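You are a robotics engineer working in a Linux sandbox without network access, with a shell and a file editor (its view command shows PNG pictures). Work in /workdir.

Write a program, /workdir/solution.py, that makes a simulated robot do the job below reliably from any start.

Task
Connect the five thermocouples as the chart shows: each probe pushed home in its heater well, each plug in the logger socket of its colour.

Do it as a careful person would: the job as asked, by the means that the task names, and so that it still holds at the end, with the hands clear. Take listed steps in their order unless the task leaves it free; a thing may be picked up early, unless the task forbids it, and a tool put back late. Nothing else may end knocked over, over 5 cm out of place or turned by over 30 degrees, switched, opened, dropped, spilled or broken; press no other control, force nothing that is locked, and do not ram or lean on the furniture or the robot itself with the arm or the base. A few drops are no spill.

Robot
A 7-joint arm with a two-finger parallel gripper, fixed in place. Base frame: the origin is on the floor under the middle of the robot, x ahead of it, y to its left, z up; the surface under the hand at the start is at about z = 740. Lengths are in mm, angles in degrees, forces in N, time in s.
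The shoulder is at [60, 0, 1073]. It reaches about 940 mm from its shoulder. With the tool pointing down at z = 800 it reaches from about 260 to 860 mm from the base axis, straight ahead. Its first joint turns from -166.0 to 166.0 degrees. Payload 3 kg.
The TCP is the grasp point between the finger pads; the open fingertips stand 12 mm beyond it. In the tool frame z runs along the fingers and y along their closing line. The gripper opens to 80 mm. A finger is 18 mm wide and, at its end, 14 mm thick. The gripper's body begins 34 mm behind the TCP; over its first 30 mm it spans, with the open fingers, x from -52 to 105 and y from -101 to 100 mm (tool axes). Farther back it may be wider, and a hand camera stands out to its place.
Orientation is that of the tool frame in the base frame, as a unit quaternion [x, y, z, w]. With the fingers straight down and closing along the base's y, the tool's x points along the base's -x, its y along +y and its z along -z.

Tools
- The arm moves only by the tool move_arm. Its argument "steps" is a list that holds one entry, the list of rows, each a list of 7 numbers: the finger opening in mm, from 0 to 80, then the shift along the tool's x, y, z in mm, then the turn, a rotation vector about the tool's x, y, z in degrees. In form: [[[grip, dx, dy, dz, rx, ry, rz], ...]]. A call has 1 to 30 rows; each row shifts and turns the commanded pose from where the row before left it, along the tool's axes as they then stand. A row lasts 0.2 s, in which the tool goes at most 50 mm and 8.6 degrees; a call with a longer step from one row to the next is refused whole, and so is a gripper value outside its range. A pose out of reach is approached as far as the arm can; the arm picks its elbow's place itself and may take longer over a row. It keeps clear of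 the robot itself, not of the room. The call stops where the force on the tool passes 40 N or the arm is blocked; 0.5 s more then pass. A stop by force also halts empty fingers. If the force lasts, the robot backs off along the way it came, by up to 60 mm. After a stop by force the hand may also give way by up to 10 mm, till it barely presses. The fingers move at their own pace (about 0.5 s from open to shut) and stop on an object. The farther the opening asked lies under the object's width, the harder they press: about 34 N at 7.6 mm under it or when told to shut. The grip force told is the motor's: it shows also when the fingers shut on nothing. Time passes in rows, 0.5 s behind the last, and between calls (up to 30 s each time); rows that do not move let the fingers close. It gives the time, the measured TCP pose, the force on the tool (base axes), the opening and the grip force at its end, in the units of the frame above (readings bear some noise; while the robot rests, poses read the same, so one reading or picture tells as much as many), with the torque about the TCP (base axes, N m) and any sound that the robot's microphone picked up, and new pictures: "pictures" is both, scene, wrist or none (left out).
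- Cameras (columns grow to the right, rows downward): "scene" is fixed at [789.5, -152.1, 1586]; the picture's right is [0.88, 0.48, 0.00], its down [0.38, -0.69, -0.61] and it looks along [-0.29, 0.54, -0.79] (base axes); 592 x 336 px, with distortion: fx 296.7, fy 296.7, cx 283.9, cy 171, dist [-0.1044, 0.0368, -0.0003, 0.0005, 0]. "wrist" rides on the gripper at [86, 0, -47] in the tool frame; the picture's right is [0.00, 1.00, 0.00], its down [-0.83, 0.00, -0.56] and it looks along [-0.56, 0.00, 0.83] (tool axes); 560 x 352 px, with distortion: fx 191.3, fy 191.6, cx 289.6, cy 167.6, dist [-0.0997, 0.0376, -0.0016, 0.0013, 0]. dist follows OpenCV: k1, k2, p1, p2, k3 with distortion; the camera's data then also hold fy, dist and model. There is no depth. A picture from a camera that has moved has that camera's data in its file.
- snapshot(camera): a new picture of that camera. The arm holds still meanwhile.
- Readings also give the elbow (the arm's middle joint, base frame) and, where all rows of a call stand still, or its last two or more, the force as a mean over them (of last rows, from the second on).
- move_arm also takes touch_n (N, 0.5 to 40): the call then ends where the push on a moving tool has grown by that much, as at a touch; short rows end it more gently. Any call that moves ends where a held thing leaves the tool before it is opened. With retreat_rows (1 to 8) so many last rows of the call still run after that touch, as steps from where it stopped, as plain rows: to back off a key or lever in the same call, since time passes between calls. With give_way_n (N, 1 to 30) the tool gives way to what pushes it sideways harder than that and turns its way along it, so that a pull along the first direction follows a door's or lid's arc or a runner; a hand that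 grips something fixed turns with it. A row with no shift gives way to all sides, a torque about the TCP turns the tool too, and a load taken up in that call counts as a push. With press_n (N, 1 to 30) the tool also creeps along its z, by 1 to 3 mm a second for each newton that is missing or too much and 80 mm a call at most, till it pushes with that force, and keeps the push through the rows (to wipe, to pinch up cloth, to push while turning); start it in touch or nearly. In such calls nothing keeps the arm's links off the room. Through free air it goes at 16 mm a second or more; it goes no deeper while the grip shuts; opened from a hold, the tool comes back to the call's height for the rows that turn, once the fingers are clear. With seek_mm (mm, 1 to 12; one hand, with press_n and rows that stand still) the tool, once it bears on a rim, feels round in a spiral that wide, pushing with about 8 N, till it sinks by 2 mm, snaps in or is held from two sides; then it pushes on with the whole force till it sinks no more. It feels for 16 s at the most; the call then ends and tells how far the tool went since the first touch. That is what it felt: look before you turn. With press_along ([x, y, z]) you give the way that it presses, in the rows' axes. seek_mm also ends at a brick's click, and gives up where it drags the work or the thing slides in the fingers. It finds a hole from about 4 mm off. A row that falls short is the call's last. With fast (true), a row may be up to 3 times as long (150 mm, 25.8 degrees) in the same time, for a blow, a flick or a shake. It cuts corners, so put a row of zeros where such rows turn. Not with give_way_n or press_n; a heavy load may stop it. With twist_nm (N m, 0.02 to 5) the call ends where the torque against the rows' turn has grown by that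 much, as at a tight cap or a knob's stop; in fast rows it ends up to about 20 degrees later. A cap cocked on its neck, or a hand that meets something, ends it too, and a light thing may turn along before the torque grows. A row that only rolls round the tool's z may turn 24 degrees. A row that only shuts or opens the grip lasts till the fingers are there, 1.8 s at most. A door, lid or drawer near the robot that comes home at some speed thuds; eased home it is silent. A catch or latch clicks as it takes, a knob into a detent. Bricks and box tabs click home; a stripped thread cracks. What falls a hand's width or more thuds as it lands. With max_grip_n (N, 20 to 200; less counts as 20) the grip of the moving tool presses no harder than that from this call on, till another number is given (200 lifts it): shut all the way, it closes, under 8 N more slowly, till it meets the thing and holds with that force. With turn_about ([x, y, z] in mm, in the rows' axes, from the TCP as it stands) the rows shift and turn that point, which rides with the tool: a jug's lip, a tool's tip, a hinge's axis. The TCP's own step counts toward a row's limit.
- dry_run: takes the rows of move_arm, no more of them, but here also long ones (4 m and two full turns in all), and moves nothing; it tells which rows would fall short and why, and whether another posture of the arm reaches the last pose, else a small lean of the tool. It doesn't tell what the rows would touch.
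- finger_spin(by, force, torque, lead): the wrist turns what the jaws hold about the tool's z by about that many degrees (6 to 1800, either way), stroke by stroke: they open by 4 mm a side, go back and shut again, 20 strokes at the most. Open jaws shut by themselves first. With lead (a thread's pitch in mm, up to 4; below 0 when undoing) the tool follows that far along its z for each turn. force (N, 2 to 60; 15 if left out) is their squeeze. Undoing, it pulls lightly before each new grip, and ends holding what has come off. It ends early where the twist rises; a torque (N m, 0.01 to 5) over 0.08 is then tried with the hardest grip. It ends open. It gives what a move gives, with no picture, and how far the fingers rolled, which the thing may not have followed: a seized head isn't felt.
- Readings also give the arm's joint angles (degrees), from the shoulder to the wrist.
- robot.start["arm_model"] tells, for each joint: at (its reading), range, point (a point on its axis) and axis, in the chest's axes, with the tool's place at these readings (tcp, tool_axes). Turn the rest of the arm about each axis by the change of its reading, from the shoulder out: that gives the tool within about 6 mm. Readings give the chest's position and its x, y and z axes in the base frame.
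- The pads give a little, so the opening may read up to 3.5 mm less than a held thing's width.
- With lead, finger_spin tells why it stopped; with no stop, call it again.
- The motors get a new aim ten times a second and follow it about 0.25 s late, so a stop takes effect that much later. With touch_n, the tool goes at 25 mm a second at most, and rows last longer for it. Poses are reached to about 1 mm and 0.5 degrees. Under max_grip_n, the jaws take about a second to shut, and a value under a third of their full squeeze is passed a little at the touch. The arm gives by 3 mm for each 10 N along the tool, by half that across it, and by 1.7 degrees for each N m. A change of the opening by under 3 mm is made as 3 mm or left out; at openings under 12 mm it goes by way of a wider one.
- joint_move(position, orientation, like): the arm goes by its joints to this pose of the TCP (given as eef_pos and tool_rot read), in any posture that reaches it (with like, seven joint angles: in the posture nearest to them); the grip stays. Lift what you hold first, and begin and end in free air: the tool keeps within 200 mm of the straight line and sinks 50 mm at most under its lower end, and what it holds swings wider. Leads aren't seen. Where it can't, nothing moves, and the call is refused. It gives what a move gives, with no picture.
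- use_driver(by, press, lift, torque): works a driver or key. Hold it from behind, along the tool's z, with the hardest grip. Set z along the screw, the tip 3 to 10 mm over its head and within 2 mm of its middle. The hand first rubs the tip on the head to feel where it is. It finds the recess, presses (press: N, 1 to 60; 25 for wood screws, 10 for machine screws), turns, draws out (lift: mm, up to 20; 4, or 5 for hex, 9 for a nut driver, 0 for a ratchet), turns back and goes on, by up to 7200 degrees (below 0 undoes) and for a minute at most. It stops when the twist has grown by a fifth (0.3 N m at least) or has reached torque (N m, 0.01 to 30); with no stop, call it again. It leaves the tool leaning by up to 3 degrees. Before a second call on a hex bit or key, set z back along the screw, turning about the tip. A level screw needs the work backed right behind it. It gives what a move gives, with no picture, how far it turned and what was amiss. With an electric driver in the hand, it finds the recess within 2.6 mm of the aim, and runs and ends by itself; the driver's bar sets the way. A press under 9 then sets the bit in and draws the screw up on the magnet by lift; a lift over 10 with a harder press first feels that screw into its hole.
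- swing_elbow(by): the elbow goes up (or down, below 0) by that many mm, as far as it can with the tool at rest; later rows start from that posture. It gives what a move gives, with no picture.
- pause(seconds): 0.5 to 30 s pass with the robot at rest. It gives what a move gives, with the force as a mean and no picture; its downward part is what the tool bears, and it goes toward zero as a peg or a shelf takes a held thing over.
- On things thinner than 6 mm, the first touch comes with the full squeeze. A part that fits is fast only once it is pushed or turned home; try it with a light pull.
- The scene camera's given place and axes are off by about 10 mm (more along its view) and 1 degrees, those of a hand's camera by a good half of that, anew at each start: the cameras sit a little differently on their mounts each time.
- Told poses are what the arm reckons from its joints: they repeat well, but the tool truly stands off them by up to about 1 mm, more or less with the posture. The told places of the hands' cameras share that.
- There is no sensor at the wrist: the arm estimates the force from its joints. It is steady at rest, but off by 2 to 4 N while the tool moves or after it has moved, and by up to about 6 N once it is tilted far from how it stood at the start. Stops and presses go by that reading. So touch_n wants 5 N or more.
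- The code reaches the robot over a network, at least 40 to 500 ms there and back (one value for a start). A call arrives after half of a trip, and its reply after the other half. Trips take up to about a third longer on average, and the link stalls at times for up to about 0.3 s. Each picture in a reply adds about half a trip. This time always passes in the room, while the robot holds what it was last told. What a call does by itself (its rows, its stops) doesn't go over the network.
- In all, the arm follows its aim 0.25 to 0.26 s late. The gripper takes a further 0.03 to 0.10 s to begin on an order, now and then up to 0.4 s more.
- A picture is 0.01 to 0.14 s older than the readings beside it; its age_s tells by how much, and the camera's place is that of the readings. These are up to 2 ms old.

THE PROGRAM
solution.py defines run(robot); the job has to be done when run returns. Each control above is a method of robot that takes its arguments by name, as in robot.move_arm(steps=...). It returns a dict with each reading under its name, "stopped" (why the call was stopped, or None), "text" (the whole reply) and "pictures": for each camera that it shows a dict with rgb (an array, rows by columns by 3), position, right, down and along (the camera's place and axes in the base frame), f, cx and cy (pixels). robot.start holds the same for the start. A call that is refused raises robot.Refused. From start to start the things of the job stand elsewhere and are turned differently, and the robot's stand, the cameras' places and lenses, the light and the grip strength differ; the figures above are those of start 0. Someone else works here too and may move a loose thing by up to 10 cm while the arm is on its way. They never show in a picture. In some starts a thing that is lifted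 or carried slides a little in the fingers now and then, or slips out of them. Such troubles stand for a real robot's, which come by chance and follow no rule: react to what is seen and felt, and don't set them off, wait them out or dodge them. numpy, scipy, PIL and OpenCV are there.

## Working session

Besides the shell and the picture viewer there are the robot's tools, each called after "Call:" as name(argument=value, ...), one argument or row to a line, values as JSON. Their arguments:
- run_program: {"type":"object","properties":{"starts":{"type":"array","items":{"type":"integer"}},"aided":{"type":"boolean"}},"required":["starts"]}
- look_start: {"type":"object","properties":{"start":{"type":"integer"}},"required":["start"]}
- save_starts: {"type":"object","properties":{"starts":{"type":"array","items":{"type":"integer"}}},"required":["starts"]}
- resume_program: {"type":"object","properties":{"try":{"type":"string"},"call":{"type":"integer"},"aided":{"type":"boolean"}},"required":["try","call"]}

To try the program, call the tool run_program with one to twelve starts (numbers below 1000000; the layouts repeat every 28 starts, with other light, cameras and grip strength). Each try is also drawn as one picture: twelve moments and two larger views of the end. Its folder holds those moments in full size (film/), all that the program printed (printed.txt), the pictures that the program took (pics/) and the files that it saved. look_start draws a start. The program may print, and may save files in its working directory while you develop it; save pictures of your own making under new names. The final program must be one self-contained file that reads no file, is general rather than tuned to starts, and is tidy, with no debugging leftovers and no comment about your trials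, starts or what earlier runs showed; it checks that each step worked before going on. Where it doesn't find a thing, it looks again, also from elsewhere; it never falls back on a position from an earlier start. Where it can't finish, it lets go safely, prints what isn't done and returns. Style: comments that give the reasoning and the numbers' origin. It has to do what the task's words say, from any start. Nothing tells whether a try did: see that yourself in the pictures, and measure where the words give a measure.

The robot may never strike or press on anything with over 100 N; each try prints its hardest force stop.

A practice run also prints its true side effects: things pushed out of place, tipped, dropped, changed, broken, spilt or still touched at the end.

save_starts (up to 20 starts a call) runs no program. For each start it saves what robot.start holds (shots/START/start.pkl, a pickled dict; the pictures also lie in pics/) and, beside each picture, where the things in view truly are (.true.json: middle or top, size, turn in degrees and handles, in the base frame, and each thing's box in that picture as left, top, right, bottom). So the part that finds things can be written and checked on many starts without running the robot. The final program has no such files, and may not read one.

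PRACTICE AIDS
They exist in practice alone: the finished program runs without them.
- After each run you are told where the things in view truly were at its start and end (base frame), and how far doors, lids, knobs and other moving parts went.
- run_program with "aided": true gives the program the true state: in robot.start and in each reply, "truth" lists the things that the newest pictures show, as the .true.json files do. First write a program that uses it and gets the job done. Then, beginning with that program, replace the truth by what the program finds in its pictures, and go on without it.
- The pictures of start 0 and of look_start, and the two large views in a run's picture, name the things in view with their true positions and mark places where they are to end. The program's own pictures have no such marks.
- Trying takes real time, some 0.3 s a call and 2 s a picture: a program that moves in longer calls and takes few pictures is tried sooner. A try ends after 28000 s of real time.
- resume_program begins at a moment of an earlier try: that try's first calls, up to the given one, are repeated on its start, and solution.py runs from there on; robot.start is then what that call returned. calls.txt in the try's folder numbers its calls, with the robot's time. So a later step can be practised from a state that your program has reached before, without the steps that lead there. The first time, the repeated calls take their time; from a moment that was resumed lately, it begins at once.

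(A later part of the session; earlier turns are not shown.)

View /workdir/v/a.png

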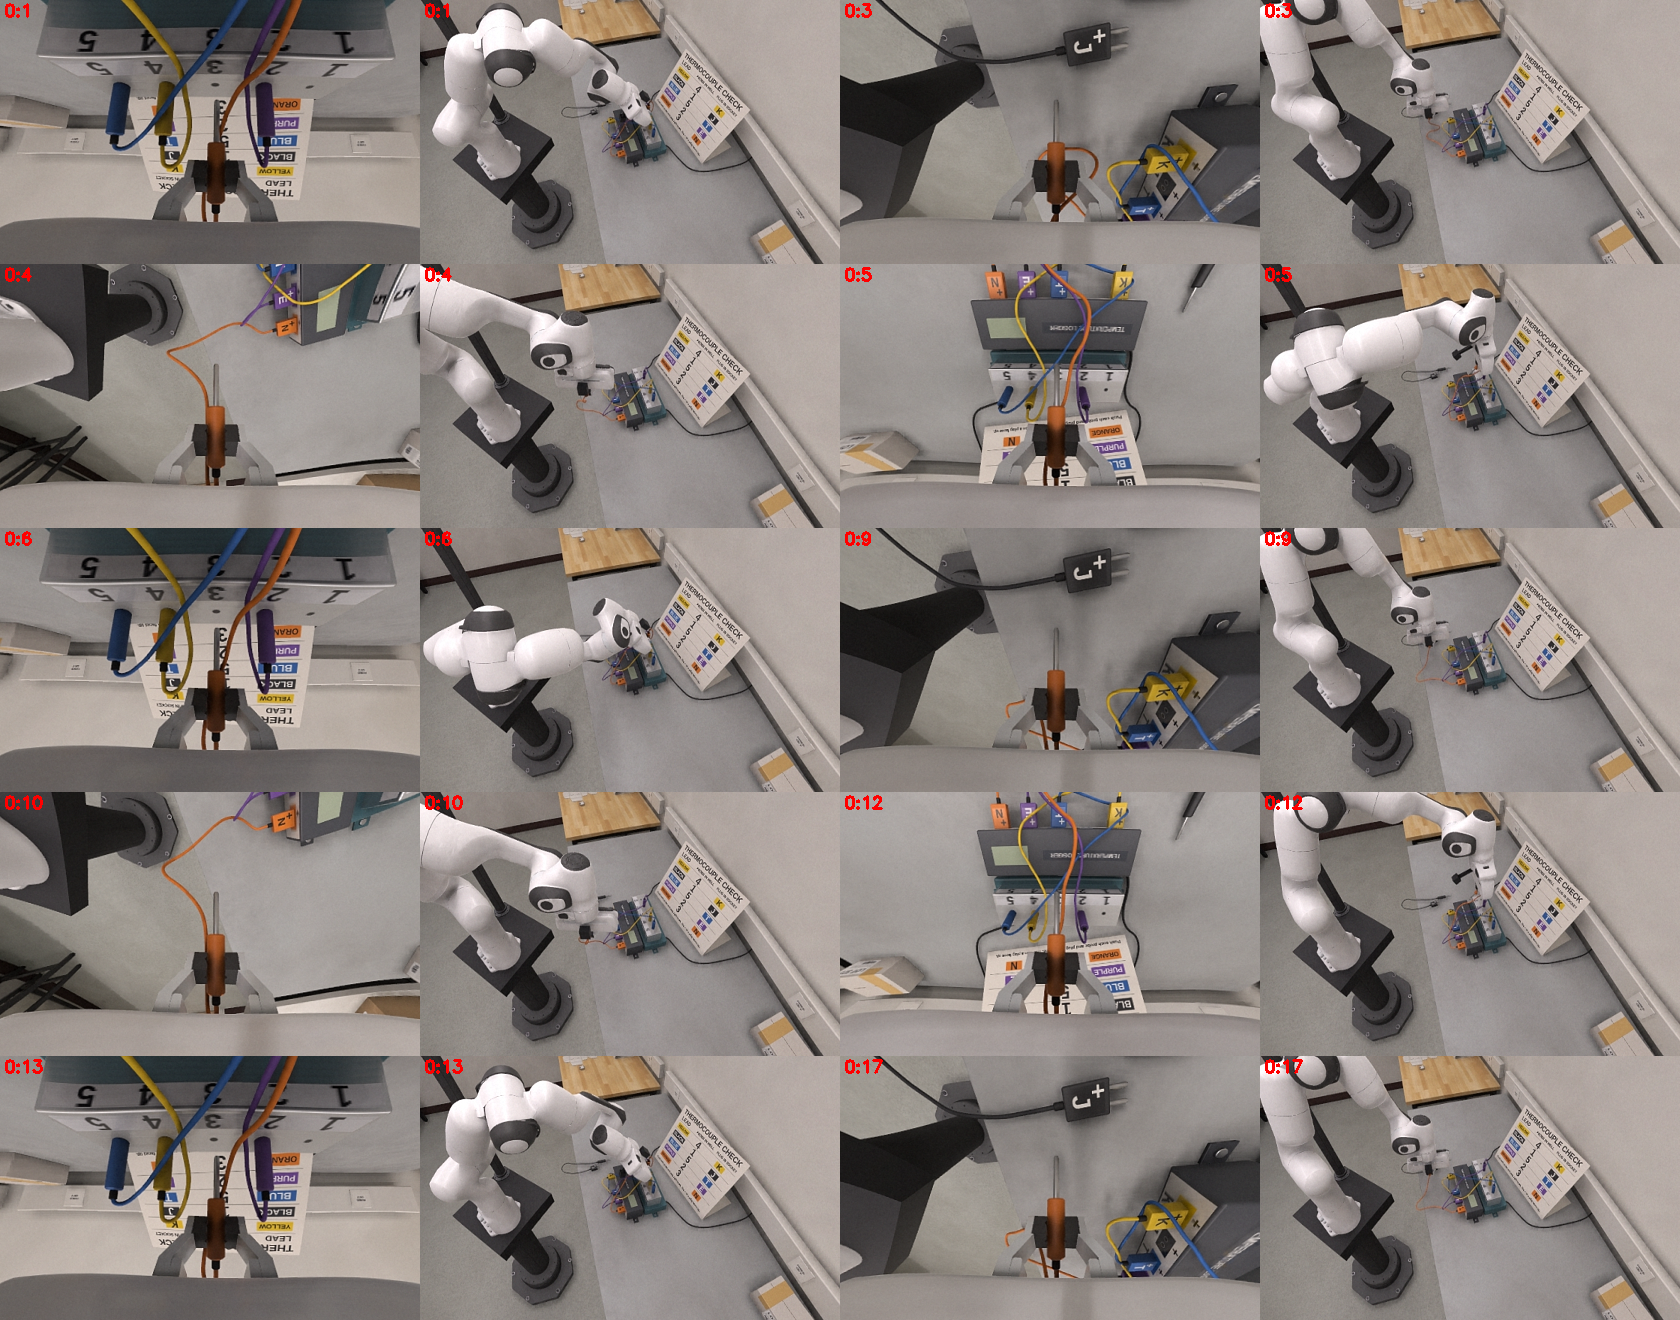

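```bash
cd /workdir; wc -l src/*.py dev/*; cat src/00_head.py src/10_camera.py src/20_arm.py
```

```text
    143 src/00_head.py
    109 src/10_camera.py
    110 src/20_arm.py
    270 src/30_bench.py
     88 src/35_room.py
    304 src/40_leads.py
    264 src/50_plan.py
    319 src/60_job.py
      1 dev/ba.pkl
      0 dev/ba2.pkl
      2 dev/build.sh
      0 dev/cache
     45 dev/dbg.py
     24 dev/e1.py
     35 dev/e2.py
     35 dev/e3.py
      8 dev/ed.py
      8 dev/fin.py
     26 dev/ins.py
     64 dev/lib0.py
     57 dev/loggers.pkl
     24 dev/m1.py
     54 dev/m2.py
     29 dev/m3.py
     26 dev/m4.py
     20 dev/m5.py
      8 dev/m6.py
      7 dev/main1.py
     31 dev/main2.py
     12 dev/mp.py
     66 dev/off.py
      8 dev/pic.py
     14 dev/sheet.py
      3 dev/sm.sh
      7 dev/t1.py
     12 dev/t10.py
     19 dev/t2.py
     14 dev/t3.py
     21 dev/t4.py
     14 dev/t5.py
     21 dev/t6.py
     10 dev/t7.py
     37 dev/t8.py
     10 dev/t9.py
      5 dev/tr.sh
     14 dev/x1.py
      9 dev/zoom.py
   2407 total
"""Connect five thermocouples: plugs into the logger, probes into the heater.

Lengths are in mm, angles in degrees, forces in N.
"""
import itertools

import cv2
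import numpy as np
from scipy.optimize import least_squares, linear_sum_assignment
from scipy.spatial import cKDTree
from scipy.spatial.transform import Rotation

UP = np.array([0.0, 0.0, 1.0])

# From the robot's description.
TABLE_Z = 740.0
SHOULDER = np.array([60.0, 0.0, 1073.0])
CAMERA_IN_TOOL = np.array([86.0, 0.0, -47.0])
FINGER_TIP = 12.0          # the fingertips stand this far beyond the TCP
FINGER_HALF_WIDTH = 9.0

# Sizes of the equipment, triangulated from hand-camera pictures.
LOGGER_SIZE = (77.0, 256.0, 58.0)      # depth, width, height
SOCKET_PITCH, SOCKET_HEIGHT, PIN_GAP = 47.0, 36.0, 11.1
WELL_PITCH, WELL_HEIGHT = 42.0, 88.3
WELLS_BEHIND_FACE = 136.0              # only centres the search for the wells
TABLE_EDGE = -180.0                    # the bench top ends this far before the logger
CHART_TILT = 28.0
CHART_ROWS = 211.0 - 39.5 * np.arange(5)          # up the board from its foot
CHART_LEAD, CHART_DIGIT, CHART_SOCKET = -143.0, -25.0, 119.0   # columns

# Hues of the lead colours once the grey bench is made neutral.
HUES = {"yellow": 48.0, "orange": 23.0, "blue": 214.0, "purple": 271.0}
HUE_RANGES = {"yellow": 13.0, "orange": 13.0, "blue": 17.0, "purple": 28.0}
SATURATIONS = {"yellow": 0.55, "orange": 0.55, "blue": 0.48, "purple": 0.36}
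COLOURS = ("black",) + tuple(HUES)
MIN_MATCH = 0.5            # true outlines score 0.5 to 0.9
MIN_IMPRINT = 0.62         # a plug's print, read the right way round, scores more


class Trouble(Exception):
    """A step did not work; the caller looks again and tries another way."""


# ---------------------------------------------------------------- geometry

def unit(v):
    return np.asarray(v, float) / (np.linalg.norm(v) + 1e-12)


def level(azimuth):
    """Horizontal unit vector."""
    a = np.radians(azimuth)
    return np.array([np.cos(a), np.sin(a), 0.0])


def azimuth_of(v):
    return float(np.degrees(np.arctan2(v[1], v[0])))


def wrap(angle):
    return (angle + 180.0) % 360.0 - 180.0


def turn(rotation_vector):
    return Rotation.from_rotvec(np.radians(rotation_vector)).as_matrix()


def turn_vector(matrix):
    return np.degrees(Rotation.from_matrix(matrix).as_rotvec())


def angle_between(a, b):
    return float(np.degrees(np.arccos(np.clip(unit(a) @ unit(b), -1, 1))))


def span(low, high, step):
    """Evenly spaced values from low to high, at most step apart."""
    return np.linspace(low, high, int(np.ceil(abs(high - low) / step - 1e-9)) + 1)


class Pose:
    """A frame: origin p, and its axes as the columns of R."""

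    def __init__(self, p, R):
        self.p, self.R = np.array(p, float), np.array(R, float)

    def __matmul__(self, other):
        return Pose(self.p + self.R @ other.p, self.R @ other.R)

    def inverse(self):
        return Pose(-self.R.T @ self.p, self.R.T)

    def at(self, *local):
        return self.p + self.R @ np.array(local, float)

    def to_world(self, points):
        return np.asarray(points, float) @ self.R.T + self.p

    def to_local(self, points):
        return (np.asarray(points, float) - self.p) @ self.R

    def shifted(self, by):
        return Pose(self.p + by, self.R)

    @property
    def x(self):
        return self.R[:, 0]

    @property
    def y(self):
        return self.R[:, 1]

    @property
    def z(self):
        return self.R[:, 2]


def upright(p, azimuth):
    """A frame with z up and x along the azimuth."""
    return Pose(p, turn(UP * azimuth))


def tool_axes(heading, lean=0.0, toward=None):
    """Fingers down and the camera looking along the heading; then the
    fingers are leaned toward an azimuth (the heading if none is given)."""
    toward = heading if toward is None else toward
    down = turn(UP * heading) @ np.diag([-1.0, 1.0, -1.0])
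    return turn(level(toward - 90.0) * lean) @ down


def heading_and_lean(R):
    """Inverse of tool_axes; the lean comes as a rotation vector."""
    lean = unit(np.cross(-UP, R[:, 2])) * angle_between(-UP, R[:, 2])
    return azimuth_of(-(turn(-lean) @ R)[:, 0]), lean


def camera_pose(eye, heading, lean=0.0, toward=None):
    """The tool pose that puts the hand camera at eye."""
    R = tool_axes(heading, lean, toward)
    return Pose(eye - R @ CAMERA_IN_TOOL, R)


# ---------------------------------------------------------------- pictures

class View:
    """A picture with its camera. mount corrects the told camera pose."""

    def __init__(self, picture, mount=None, tool=None, opening=80.0):
        self.rgb = np.asarray(picture["rgb"], np.float32)
        axes = np.array([picture[k] for k in ("right", "down", "along")], float).T
        left, _, right = np.linalg.svd(axes)
        self.told = Pose(picture["position"], left @ right)
        self.pose = self.told if mount is None else self.told @ mount
        self.focal = np.array([picture["f"], picture.get("fy", picture["f"])], float)
        self.centre = np.array([picture["cx"], picture["cy"]], float)
        self.dist = np.array(picture.get("dist", np.zeros(5)), float)
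        self.tool, self.opening = tool, opening

    def normalised(self, points):
        """Pinhole coordinates; points behind the camera land far outside."""
        c = self.pose.to_local(points)
        n = np.clip(c[..., :2] / np.maximum(c[..., 2:], 1e-3), -4, 4)
        return np.where(c[..., 2:] > 1e-3, n, 4.0)

    def distorted(self, n):
        k1, k2, p1, p2, k3 = self.dist
        x, y = n[..., 0], n[..., 1]
        r2 = x * x + y * y
        radial = 1 + r2 * (k1 + r2 * (k2 + r2 * k3))
        bent = np.stack([x * radial + 2 * p1 * x * y + p2 * (r2 + 2 * x * x),
                         y * radial + 2 * p2 * x * y + p1 * (r2 + 2 * y * y)], -1)
        return bent * self.focal + self.centre

    def pixels(self, points):
        return self.distorted(self.normalised(points))

    def sample(self, pixels, image=None):
        """Picture values at pixel positions of any shape; 0 off the picture."""
        image = self.rgb if image is None else image
        flat = np.clip(pixels, -9, 9999).reshape(-1, 2).astype(np.float32)
        count = len(flat)
        # remap takes maps of under 32767 columns, hence the folding.
        folded = np.resize(flat, (count // 512 + 1, 512, 2))
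        values = cv2.remap(image, folded, None, cv2.INTER_LINEAR)
        tail = image.shape[2:]
        return values.reshape((-1,) + tail)[:count].reshape(pixels.shape[:-1] + tail)

    def at(self, points, image=None):
        return self.sample(self.pixels(points), image)


def grid(origin, across, down, xs, ys):
    """Points of a plane, laid out as a picture of len(ys) rows."""
    return origin + xs[None, :, None] * across + ys[:, None, None] * down


def hue_and_chroma(rgb):
    """Hue, and the spread of the channels. Mixing with grey keeps the hue."""
    flat = np.ascontiguousarray(rgb, np.float32).reshape(-1, 1, 3)
    hue = cv2.cvtColor(flat, cv2.COLOR_RGB2HSV)[..., 0].reshape(rgb.shape[:-1])
    return hue, rgb.max(-1) - rgb.min(-1)


def name_colours(patches):
    """Names five white-balanced patches, each colour used once."""
    hue, chroma = hue_and_chroma(np.asarray(patches))
    strength = np.clip(chroma / 0.2, 0, 1)
    cost = np.stack([strength] + [1 - strength + np.abs(wrap(hue - h)) / 60
                                  for h in HUES.values()], 1)
    rows, columns = linear_sum_assignment(cost ** 2)
    if cost[rows, columns].max() > 0.8:
        raise Trouble("the five colours cannot be told apart")
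    return [COLOURS[c] for c in columns]


def lettering(strokes, size, scale, thickness):
    """A template of white strokes, given from its middle, blurred as by the camera."""
    image = np.zeros(size, np.float32)
    middle = np.array(size[::-1]) // 2
    cv2.polylines(image, [np.int32(np.multiply(s, scale) + middle) for s in strokes], False, 1, thickness)
    return cv2.GaussianBlur(image, (0, 0), 1.5)


def best_match(image, template):
    """Normalised correlation: best score and where the template's middle lies."""
    scores = cv2.matchTemplate(np.float32(image), np.float32(template), cv2.TM_CCOEFF_NORMED)
    _, score, _, (column, row) = cv2.minMaxLoc(np.nan_to_num(scores))
    return score, (row + template.shape[0] // 2, column + template.shape[1] // 2)


def find_hole(view, guess, across, down, radius, reach):
    """Middle of a dark round hole near guess on a plane, or None."""
    step = 0.25
    xs = span(-reach - radius - 2, reach + radius + 2, step)
    x, y = np.meshgrid(xs, xs)
    bright = view.at(grid(guess, across, down, xs, xs)).max(-1)
    blob = (cv2.GaussianBlur(bright, (0, 0), 0.6 * radius / step)
            - cv2.GaussianBlur(bright, (0, 0), radius / step))
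    blob[np.hypot(x, y) > reach] = 0
    cx, cy = x.flat[blob.argmin()], y.flat[blob.argmin()]
    for _ in range(4):
        r = np.hypot(x - cx, y - cy)
        ground = np.median(bright[(r > radius + 1) & (r < radius + 2)])
        core = bright[r < 1.2].mean()
        if core >= 0.8 * ground:
            return None
        weight = np.clip(0.75 * ground + 0.25 * core - bright, 0, None) * (r < radius + 1.5)
        cx, cy = (weight * x).sum() / weight.sum(), (weight * y).sum() / weight.sum()
    return guess + cx * across + cy * down


# ---------------------------------------------------------------- the arm

def along_path(start, path, step, swing):
    """(pose, heading) from start on, at most step mm and swing degrees apart.
    A stop is a Pose, or (Pose, heading) to say which way round to turn."""
    first, heading = start
    for stop in path:
        goal, wound = stop if isinstance(stop, tuple) else (stop, heading)
        (_, lean0), (facing, lean1) = heading_and_lean(first.R), heading_and_lean(goal.R)
        change = wound + wrap(facing - wound) - heading
        # The 1.15 covers the coupling of lean and heading.
        angle = 1.15 * np.hypot(change, np.linalg.norm(lean1 - lean0))
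        count = int(np.ceil(max(np.linalg.norm(goal.p - first.p) / step, angle / swing) - 1e-6))
        for t in np.arange(1, count + 1) / max(count, 1):
            yield (Pose(first.p + t * (goal.p - first.p),
                        turn(lean0 + t * (lean1 - lean0)) @ tool_axes(heading + t * change)),
                   heading + t * change)
        first, heading = goal, heading + change


class Arm:
    """Moves along paths of poses and keeps the latest readings."""

    def __init__(self, robot):
        self.robot = robot
        self.mount = Pose(np.zeros(3), np.eye(3))
        self.grip = float(np.clip(robot.start["gripper_width"], 0, 80))
        self.heading = 0.0
        self.heard = ""
        self.take(robot.start)
        # The last joint reads 0 when the camera looks away from the shoulder.
        turned = azimuth_of(self.pose.p - SHOULDER) - self.joints[6]
        self.heading = turned + wrap(self.heading - turned)

    def take(self, reply):
        self.reply = reply
        self.pose = Pose(reply["eef_pos"], Rotation.from_quat(reply["tool_rot"]).as_matrix())
        self.force = np.array(reply["wrist_force"], float)
        self.opening = float(reply["gripper_width"])
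        self.joints = np.array(reply["joint angles"], float)
        # The heading is not wrapped: it tells which way round the wrist is wound.
        self.heading += wrap(heading_and_lean(self.pose.R)[0] - self.heading)
        self.heard += str(reply.get("heard") or "")

    @property
    def here(self):
        return self.pose, self.heading

    def rows(self, path, step, swing):
        poses = [self.pose] + [pose for pose, _ in along_path(self.here, path, step, swing)]
        steps = [a.inverse() @ b for a, b in zip(poses, poses[1:])]
        return [[float(self.grip)] + s.p.tolist() + turn_vector(s.R).tolist() for s in steps]

    def move(self, *path, step=45.0, swing=8.4, settle=0, pictures="none", **options):
        """Follows the path; returns why it was stopped, or None."""
        rows = self.rows(path, step, swing)
        rows += [[float(self.grip)] + [0.0] * 6] * max(settle, not rows)
        # 20 rows turn by under 180 degrees, so take() can follow the winding.
        size = 20 if np.abs(np.array(rows)[:, 4:]).sum() > 150 else 30
        for first in range(0, len(rows), size):
            last = first + size >= len(rows)
            self.take(self.robot.move_arm(steps=[rows[first:first + size]],
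                                          pictures=pictures if last else "none", **options))
            if self.reply["stopped"]:
                break
        return self.reply["stopped"]

    def can_follow(self, *path):
        for coarse in (1, 2, 3, 5, 9):
            rows = self.rows(path, 50.0 * coarse, 8.4 * coarse)
            if len(rows) <= 30:
                break
        try:
            reply = self.robot.dry_run(steps=[rows])
        except self.robot.Refused:
            return False
        return "row" not in str(reply.get("would fall short") or "")

    def repose(self, pose, heading, roll=0.0):
        """Rows let the elbow drift sideways, till the joints run into their
        limits. This goes to a pose with the elbow up and the forearm rolled
        about as asked; it needs free air. False if the arm cannot."""
        outward = azimuth_of(pose.p - SHOULDER)
        try:
            self.take(self.robot.joint_move(
                position=pose.p.tolist(), orientation=Rotation.from_matrix(pose.R).as_quat().tolist(),
                like=[outward, 15.0, 0.0, 120.0, float(roll), 40.0, float(outward - heading - roll)]))
        except self.robot.Refused:
            return False
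        self.heading = heading + wrap(self.heading - heading)
        return True

    def set_grip(self, opening, **options):
        self.grip = float(opening)
        self.move(settle=1, **options)

    def look(self, *path):
        """A hand-camera view at the path's end. Two still rows let the arm
        come to rest, as a picture is older than the pose told with it."""
        if self.move(*path, settle=2, pictures="wrist"):
            raise Trouble("the hand met something on its way to a viewpoint")
        return self.view()

    def view(self):
        picture = (self.reply.get("pictures") or {}).get("wrist")
        if picture is None:
            picture = self.robot.snapshot(camera="wrist")["pictures"]["wrist"]
        return View(picture, self.mount, self.pose, self.opening)

wc: dev/cache: Is a directory
```

```bash
cd /workdir; cat src/30_bench.py src/35_room.py
```

```text
# ---------------------------------------------------------------- the bench
# The logger's frame lies on the table under its middle socket, the heater's
# under its middle well; x points away from the sockets' side, y to the left.

SOCKET_HOLES = np.array([[[0.0, (2 - i) * SOCKET_PITCH + side * PIN_GAP / 2, SOCKET_HEIGHT]
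                          for side in (1, -1)] for i in range(5)])
WELLS = np.array([[0.0, (2 - i) * WELL_PITCH, WELL_HEIGHT] for i in range(5)])


def spot_logger(view, around, reach, azimuths, step):
    """Rough logger pose from its lid: dark, with a pale green display at the
    right end. Returns (score, pose), the score being 1 at best."""
    xs = span(-reach, reach, step)
    ground = grid(np.array([around[0], around[1], TABLE_Z + LOGGER_SIZE[2]]),
                  level(0), level(90), xs, xs)
    rgb = view.at(ground)
    shown = rgb.min(-1) > 0
    rgb = np.log(np.where(shown[..., None], rgb, np.median(view.rgb, (0, 1))) + 8)
    grey, green = rgb.mean(-1), rgb[..., 1] - rgb[..., [0, 2]].mean(-1)
    outward = (ground - SHOULDER)[..., :2]
    distance = np.linalg.norm(outward, axis=-1)
    ks = step * np.arange(-(150 // step), 150 // step + 1)

    def mean(image, part):
        return cv2.filter2D(image, -1, np.float32(part / part.sum()))

    best = (-1.0, None)
    for azimuth in azimuths:
        x, y, _ = np.moveaxis(upright(np.zeros(3), azimuth).to_local(
            grid(np.zeros(3), level(0), level(90), ks, ks)), -1, 0)
        display = (abs(x - 4) < 12) & (abs(y + 80) < 27)
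        lid = (abs(x) < 35) & (abs(y) < 126) & ~((abs(x - 4) < 18) & (abs(y + 80) < 33))
        front = (x < -40) & (x > -50) & (abs(y) < 126)
        sides = [lid & side for side in (y > -47, y < -113, (y < -47) & (x > 22), (y < -47) & (x < -14))]
        shade = mean(grey, lid)
        # The divisors are the contrasts of a clear view, in log brightness.
        cues = [(mean(grey, display) - np.max([mean(grey, side) for side in sides], 0)) / 0.6,
                (mean(green, display) - np.max([mean(green, side) for side in sides], 0)) / 0.1,
                (mean(grey, front) - shade) / 0.35]
        uneven = np.sqrt(np.clip(mean(grey * grey, lid) - shade ** 2, 0, None))
        usable = (distance > 300) & (distance < 850) & (outward @ level(azimuth)[:2] > 0.3 * distance)
        score = np.prod(np.tanh(1.5 * np.clip(cues, 0, None)), 0) * np.exp(-2 * uneven) * usable
        row, column = np.unravel_index(score.argmax(), score.shape)
        if score[row, column] > best[0]:
            face = ground[row, column] - level(azimuth) * LOGGER_SIZE[0] / 2
            best = (float(score[row, column]), upright(face - UP * LOGGER_SIZE[2], azimuth))
    return best


def see_sockets(view, logger):
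    """Pairs of (hole in the logger's frame, its pixel)."""
    xs, ys = span(-140, 140, 0.5), span(-30, 30, 0.5)
    face = grid(logger.at(0, 0, SOCKET_HEIGHT), -logger.y, -UP, xs, ys)
    darkest = view.at(face).min(-1)      # all five colours are dark in this
    x, y = np.meshgrid(span(-120, 120, 0.5), span(-14, 14, 0.5))
    patches = ~((abs((x + SOCKET_PITCH / 2) % SOCKET_PITCH - SOCKET_PITCH / 2) < 17.5)
                & (abs(y) < 10) & (abs(x) < 112))
    score, (row, column) = best_match(darkest, patches)
    if score < 0.4:
        return []
    found = []
    for holes in SOCKET_HOLES:
        near = grid(face[row, column] + logger.y * holes[:, 1].mean(), -logger.y, -UP,
                    span(-31, 31, 0.5), span(-18, 18, 0.5))
        score, place = best_match(view.at(near).min(-1), patches[:, abs(x[0]) <= 22])
        middles = [find_hole(view, near[place] + logger.y * side * PIN_GAP / 2,
                             -logger.y, -UP, 2.8, 2.5) for side in (1, -1)]
        if score > 0.5 and all(m is not None for m in middles) and np.linalg.norm(
                middles[0] - middles[1] - logger.y * PIN_GAP) < 1.5:
            found += [(hole, view.pixels(m)) for hole, m in zip(holes, middles)]
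    return found


def see_wells(view, heater, reach):
    """Pairs of (well in the heater's frame, its pixel). A well is dark inside
    a wholly bright ring, which tells it from the numerals beside it."""
    xs, ys = span(-100 - reach, 100 + reach, 1.0), span(-reach - 25, reach + 25, 1.0)
    top = grid(heater.at(0, 0, WELL_HEIGHT), -heater.y, -heater.x, xs, ys)
    grey = view.at(top).mean(-1)
    r = np.hypot(*np.meshgrid(np.arange(-12, 13), np.arange(-12, 13)))
    ring = cv2.erode(grey, np.uint8((r > 7.5) & (r < 11)))
    spots = np.clip(1 - grey / (ring + 1), 0, 0.4) * (grey > 0)
    spots = cv2.dilate(spots, np.ones((3, 7), np.uint8))
    best = (0.0, None)
    rows, columns = np.meshgrid(np.flatnonzero(abs(ys) <= reach), np.flatnonzero(abs(xs) <= reach))
    for slant in np.radians(span(-12, 12, 1.0)):
        r = rows[..., None] + np.int32(np.round(-WELLS[:, 1] * np.sin(slant)))
        c = columns[..., None] + np.int32(np.round(-WELLS[:, 1] * np.cos(slant)))
        total = spots[r, c].sum(-1)
        k = np.unravel_index(total.argmax(), total.shape)
        if total[k] > best[0]:
            best = (total[k], top[r[k], c[k]])
    if best[0] < 0.6:
        return []
    middles = [find_hole(view, p, heater.y, heater.x, 3.2, 5.0) for p in best[1]]
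    return [(well, view.pixels(m)) for well, m in zip(WELLS, middles) if m is not None]


def adjust(sightings, logger, heater):
    """Fits the hand camera's mount and both boxes' poses to the holes seen.
    sightings holds (view, 0 for the logger or 1 for the heater, pairs)."""
    def unpack(v):
        boxes = [upright(box.p * [1, 1, 0] + [w[0], w[1], TABLE_Z + v[12]], azimuth_of(box.x) + w[2])
                 for box, w in ((logger, v[6:9]), (heater, v[9:12]))]
        return Pose(v[:3], turn(v[3:6])), boxes

    def misfit(v):
        mount, boxes = unpack(v)
        errors = []
        for view, box, pairs in sightings:
            view.pose = view.told @ mount
            points, pixels = (np.array(a) for a in zip(*pairs))
            errors.append((view.pixels(boxes[box].to_world(points)) - pixels).ravel())
        return np.concatenate(errors)

    # Priors: the mount is off by about 6 mm and 0.6 degrees, the table by
    # little, the boxes by anything; 0.4 px is what a hole's place is good for.
    prior = 0.4 / np.array([6, 6, 6, 0.6, 0.6, 0.6, 99, 99, 30, 99, 99, 30, 0.5])
    fit = least_squares(lambda v: np.r_[misfit(v), v * prior], np.zeros(13),
                        loss="soft_l1", f_scale=0.4)
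    mount, boxes = unpack(fit.x)
    return mount, *boxes, float(np.median(np.abs(misfit(fit.x))))


def numeral(number):
    """The numerals 1 to 5 as strokes, 29 mm high, at 1 px to the mm."""
    strokes = {
        1: [[(-7, -8), (0, -13), (1, -13), (1, 12)], [(-8, 12), (9, 12)]],
        2: [[(-8, -8), (-5, -12), (0, -13), (5, -12), (8, -7), (5, -1), (-5, 7), (-8, 12), (9, 12)]],
        3: [[(-8, -9), (-4, -13), (3, -13), (7, -9), (6, -3), (-1, -1), (6, 1), (8, 6),
             (5, 11), (0, 13), (-5, 11), (-8, 8)]],
        4: [[(5, 13), (5, -13), (3, -13), (-9, 6), (10, 6)]],
        5: [[(8, -12), (-6, -12), (-7, 0), (0, -3), (6, -1), (8, 5), (6, 10), (0, 13),
             (-5, 11), (-8, 8)]]}
    return 1 - lettering(strokes[number], (37, 31), 1, 3)


def read_chart(view, heater):
    """Returns the chart's pose (the middle of its foot) and {colour: well}."""
    slope = np.array([np.sin(np.radians(CHART_TILT)), 0, np.cos(np.radians(CHART_TILT))])

    def board(across, up):
        return grid(np.zeros(3), level(-90), slope, np.array(across, float),
                    np.array(up, float)).reshape(-1, 3)

    # The ten colour patches (85 and 51 mm wide, 25 high) against the paper.
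    edges = np.array([CHART_LEAD - 42, CHART_LEAD + 42, CHART_SOCKET - 25, CHART_SOCKET + 25])
    inward = np.array([1, -1, 1, -1])
    ink = board(edges + 6 * inward, np.r_[CHART_ROWS - 7, CHART_ROWS + 7])
    paper = np.r_[board(edges - 8 * inward, np.r_[CHART_ROWS - 7, CHART_ROWS + 7]),
                  board(edges + 6 * inward, np.r_[CHART_ROWS - 18, CHART_ROWS + 18])]
    darkest = np.log(view.rgb.min(-1) + 30)
    chroma = view.rgb.max(-1) - view.rgb.min(-1)

    def score(places, azimuth):
        R = turn(UP * azimuth)
        on, off = (view.pixels(places[:, None] + points @ R.T) for points in (ink, paper))
        dark, light = view.sample(on, darkest), view.sample(off, darkest)
        colour = view.sample(on, chroma).mean(1) - view.sample(off, chroma).mean(1)
        return (light.mean(1) - dark.mean(1) - light.std(1) + colour / 100) * (dark.min(1) > 0)

    place, azimuth = heater.at(190, 0, 0), azimuth_of(heater.x)
    for depth, width, swing, step in ((160, 260, 30, 8.0), (12, 12, 4, 1.5)):
        places = grid(place, heater.x, heater.y, span(-depth, depth, step),
                      span(-width, width, step)).reshape(-1, 3)
        azimuths = azimuth + span(-swing, swing, step / 3)
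        scores = np.array([score(places, a) for a in azimuths])
        i, j = np.unravel_index(scores.argmax(), scores.shape)
        place, azimuth = places[j], azimuths[i]
    chart = upright(place, azimuth)

    white = np.median(view.at(chart.to_world(paper)), 0)
    colours = name_colours([np.median(view.at(chart.to_world(
        board(edges + 5 * inward, [row - 7, row, row + 7]))), 0) / white for row in CHART_ROWS])
    likeness = np.zeros((5, 5))
    for i, row in enumerate(CHART_ROWS):
        cell = grid(chart.to_world(board([CHART_DIGIT], [row])[0]), -chart.y,
                    -chart.R @ slope, span(-21, 21, 1.0), span(-23, 23, 1.0))
        likeness[i] = [best_match(view.at(cell).mean(-1), numeral(n))[0] for n in range(1, 6)]
    rows, wells = linear_sum_assignment(-likeness)
    if likeness[rows, wells].min() < 0.6 or (likeness.argmax(1) != wells).sum() > 1:
        raise Trouble("the chart cannot be read from here")
    return chart, dict(zip(colours, wells.tolist()))


class Bench:
    """Finds the logger, heater and chart, and calibrates the hand camera."""

    def __init__(self, arm):
        self.arm = arm
        for guess in self.guesses():
            try:
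                self.measure(guess)
                return
            except Trouble as trouble:
                print("looking again:", trouble)
        raise Trouble("the logger, the heater or the chart was not found")

    def guesses(self):
        """Rough logger poses: from the first pictures, then from a sweep."""
        def spot(view):
            return spot_logger(view, SHOULDER, 1000, span(-174, 180, 6), 5.0)

        for camera in ("wrist", "scene"):
            score, pose = spot(View(self.arm.robot.start["pictures"][camera]))
            if score > 0.15:
                yield pose
        ahead = azimuth_of(self.arm.pose.p - SHOULDER)
        for azimuth in ahead + np.array([0, 40, 80, 20, -40, -80]):
            high = Pose(SHOULDER + level(azimuth) * 430, tool_axes(azimuth))
            score, pose = spot(self.arm.look((high, azimuth)))
            if score > 0.15:
                yield pose

    def look_from(self, frame, eye, swing=0.0, lean=0.0):
        heading = azimuth_of(frame.x) + swing
        stop = (camera_pose(frame.at(*eye), heading, lean), heading)
        if not self.arm.can_follow(stop):
            raise Trouble("a viewpoint is out of reach")
        return self.arm.look(stop)

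    def measure(self, logger):
        # From 330 mm up the hand clears everything, however poor the guess.
        high = self.look_from(logger, (-130, 0, 330))
        score, logger = spot_logger(high, logger.p, 330, azimuth_of(logger.x) + span(-20, 20, 4), 3.0)
        score, logger = spot_logger(high, logger.p, 210, azimuth_of(logger.x) + span(-3, 3, 1), 1.5)
        if score < 0.25:
            raise Trouble("no logger where it was expected")
        self.logger, self.heater = logger, logger.shifted(logger.x * WELLS_BEHIND_FACE)
        self.sightings = []
        # Turning the hand between views parts the mount's error from the boxes' places.
        front = self.look_from(self.logger, (-140, 0, 180))
        self.add(front, 0, see_sockets(front, self.logger), 6)
        for eye, swing in (((-115, -75, 180), 35), ((-115, 75, 180), -35)):
            view = self.look_from(self.logger, eye, swing)
            self.add(view, 0, see_sockets(view, self.logger), 4)
        above = self.look_from(self.logger, (35, 0, 235))
        self.add(above, 1, see_wells(above, self.heater, 40), 5)
        high.pose = high.told @ self.arm.mount
        self.add(high, 0, see_sockets(high, self.logger), 0)
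        self.add(high, 1, see_wells(high, self.heater, 4), 0)

        beside = [[0, side * 13.5, SOCKET_HEIGHT + z] for side in (1, -1) for z in (-5, 0, 5)]
        white = np.median(front.at(self.logger.to_world(
            [[0, k * SOCKET_PITCH, z] for k in (-1.5, -0.5, 0.5, 1.5) for z in (12, 18)])), 0)
        names = name_colours([np.median(front.at(self.logger.to_world(beside) + self.logger.y * y), 0)
                              / white for y in SOCKET_HOLES[..., 1].mean(1)])
        self.socket_of = {name: i for i, name in enumerate(names)}
        self.read()

    def add(self, view, box, pairs, needed):
        if len(pairs) < needed:
            raise Trouble("too few socket holes or wells in view")
        if pairs:
            self.sightings.append((view, box, pairs))
            mount, logger, heater, misfit = adjust(self.sightings, self.logger, self.heater)
            if misfit > 0.8:
                raise Trouble("the views of the logger and heater disagree")
            self.arm.mount, self.logger, self.heater, self.misfit = mount, logger, heater, misfit

    def read(self):
        for eye, lean in (((-40, 0, 260), 32), ((-70, 70, 280), 30), ((-70, -70, 280), 30)):
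            try:
                self.chart, self.well_of = read_chart(self.look_from(self.heater, eye, 0, lean), self.heater)
                return
            except Trouble as trouble:
                print("looking again:", trouble)
        raise Trouble("the chart was not read")


# ---------------------------------------------------------------- room to move

class Box:
    """A solid between two corners in a frame."""

    def __init__(self, frame, low, high):
        low, high = np.array(low, float), np.array(high, float)
        self.pose = Pose(frame.to_world((low + high) / 2), frame.R)
        self.half = np.abs(high - low) / 2

    def distance(self, points):
        """From the surface; below 0 inside."""
        beyond = np.abs(self.pose.to_local(points)) - self.half
        return np.linalg.norm(np.maximum(beyond, 0), axis=-1) + np.minimum(beyond.max(-1), 0)

    def depth(self, eye, rays, margin=0.0):
        """How far each ray runs before it meets the box; inf if it misses."""
        start, way = self.pose.to_local(eye), rays @ self.pose.R + 1e-9
        near, far = -np.inf, np.inf
        for k in range(3):
            middle, half = -start[k] / way[..., k], (self.half[k] + margin) / np.abs(way[..., k])
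            near, far = np.maximum(near, middle - half), np.minimum(far, middle + half)
        return np.where((near < far) & (far > 0), near, np.inf)


def fixtures(bench):
    """The equipment as boxes."""
    depth, width, height = LOGGER_SIZE
    board = bench.chart @ Pose(np.zeros(3), turn([0, CHART_TILT, 0]))
    return {"logger": Box(bench.logger, (0, -width / 2, 0), (depth, width / 2, height)),
            "logger lugs": Box(bench.logger, (28, -152, 0), (54, 152, 5)),
            "cord outlet": Box(bench.logger, (depth, width / 2, 0), (depth + 42, width / 2 + 26, 8)),
            "heater base": Box(bench.heater, (-58, -129, 0), (51, 129, 42)),
            "heater lugs": Box(bench.heater, (-13, -152, 0), (13, 152, 5)),
            "heater": Box(bench.heater, (-39, -116, 0), (33, 116, WELL_HEIGHT)),
            "chart": Box(board, (-3, -215, 0), (110, 215, 305))}


def slab(xs, ys, z, step=11.0):
    return np.array([(x, y, z) for x in span(*xs, step) for y in span(*ys, step)])


def finger_points(opening):
    """The fingers in the tool frame; they thicken from 14 to 26 mm upward."""
    return np.concatenate([
        slab((-FINGER_HALF_WIDTH, FINGER_HALF_WIDTH), side * (opening / 2 + np.array([0, thick])), z, 7)
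        for side in (1, -1) for z, thick in ((FINGER_TIP, 14), (3, 14), (-6, 15), (-20, 22), (-32, 26))])


# The rest of the hand in the tool frame, in slices: the described envelope,
# filled in from scene pictures of the hand.
HAND_POINTS = np.concatenate(
    [slab((-half, half), (-102, 102), z)                                   # body
     for z, half in ((-34, 13), (-42, 20), (-56, 24), (-70, 26), (-85, 30), (-100, 32))]
    + [slab((-54, -25), (-21, 21), z) for z in (-44, -60, -75, -90)]       # cable box
    + [slab(xs, (-17, 17), z)                                              # camera
       for z, xs in ((-51, (98, 105)), (-61, (86, 110)), (-71, (72, 117)), (-88, (35, 95)))]
    + [slab((-50, 50), (-50, 50), z, 25) for z in (-125, -160, -200, -250)])   # wrist


def in_reach(pose):
    """The wrist joint lies 207 mm behind the TCP and 88 mm off the tool's
    axis (from arm_model); the stretched arm gets it 715 mm from the shoulder."""
    flange = pose.at(0, 0, -207) - SHOULDER
    along = flange @ pose.z
    return 190 < np.hypot(along, np.linalg.norm(flange - along * pose.z) - 88) < 695


def winding(pose):
    """The unwrapped heading at which the last joint (-209 to 119 degrees)
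    gives this pose with some room to spare, or None. A hand that leans far
    gets the missing angle from the roll of the forearm."""
    outward = azimuth_of(pose.at(0, 0, -207) - SHOULDER)
    heading, lean = heading_and_lean(pose.R)
    beyond = wrap(heading - outward - 21) - 24
    return outward + 45 + beyond if beyond > -156 or np.linalg.norm(lean) > 40 else None


def upright_stop(place, heading):
    """The nearest (pose, heading) with the fingers down that the arm can take."""
    outward = azimuth_of(place - SHOULDER)
    heading = float(np.clip(heading, outward - 108, outward + 198))
    pose = Pose(place, tool_axes(heading))
    while not in_reach(pose) and (pose.p - SHOULDER) @ level(outward) > 400:
        pose = pose.shifted(-10 * level(outward))
    return pose, heading
```

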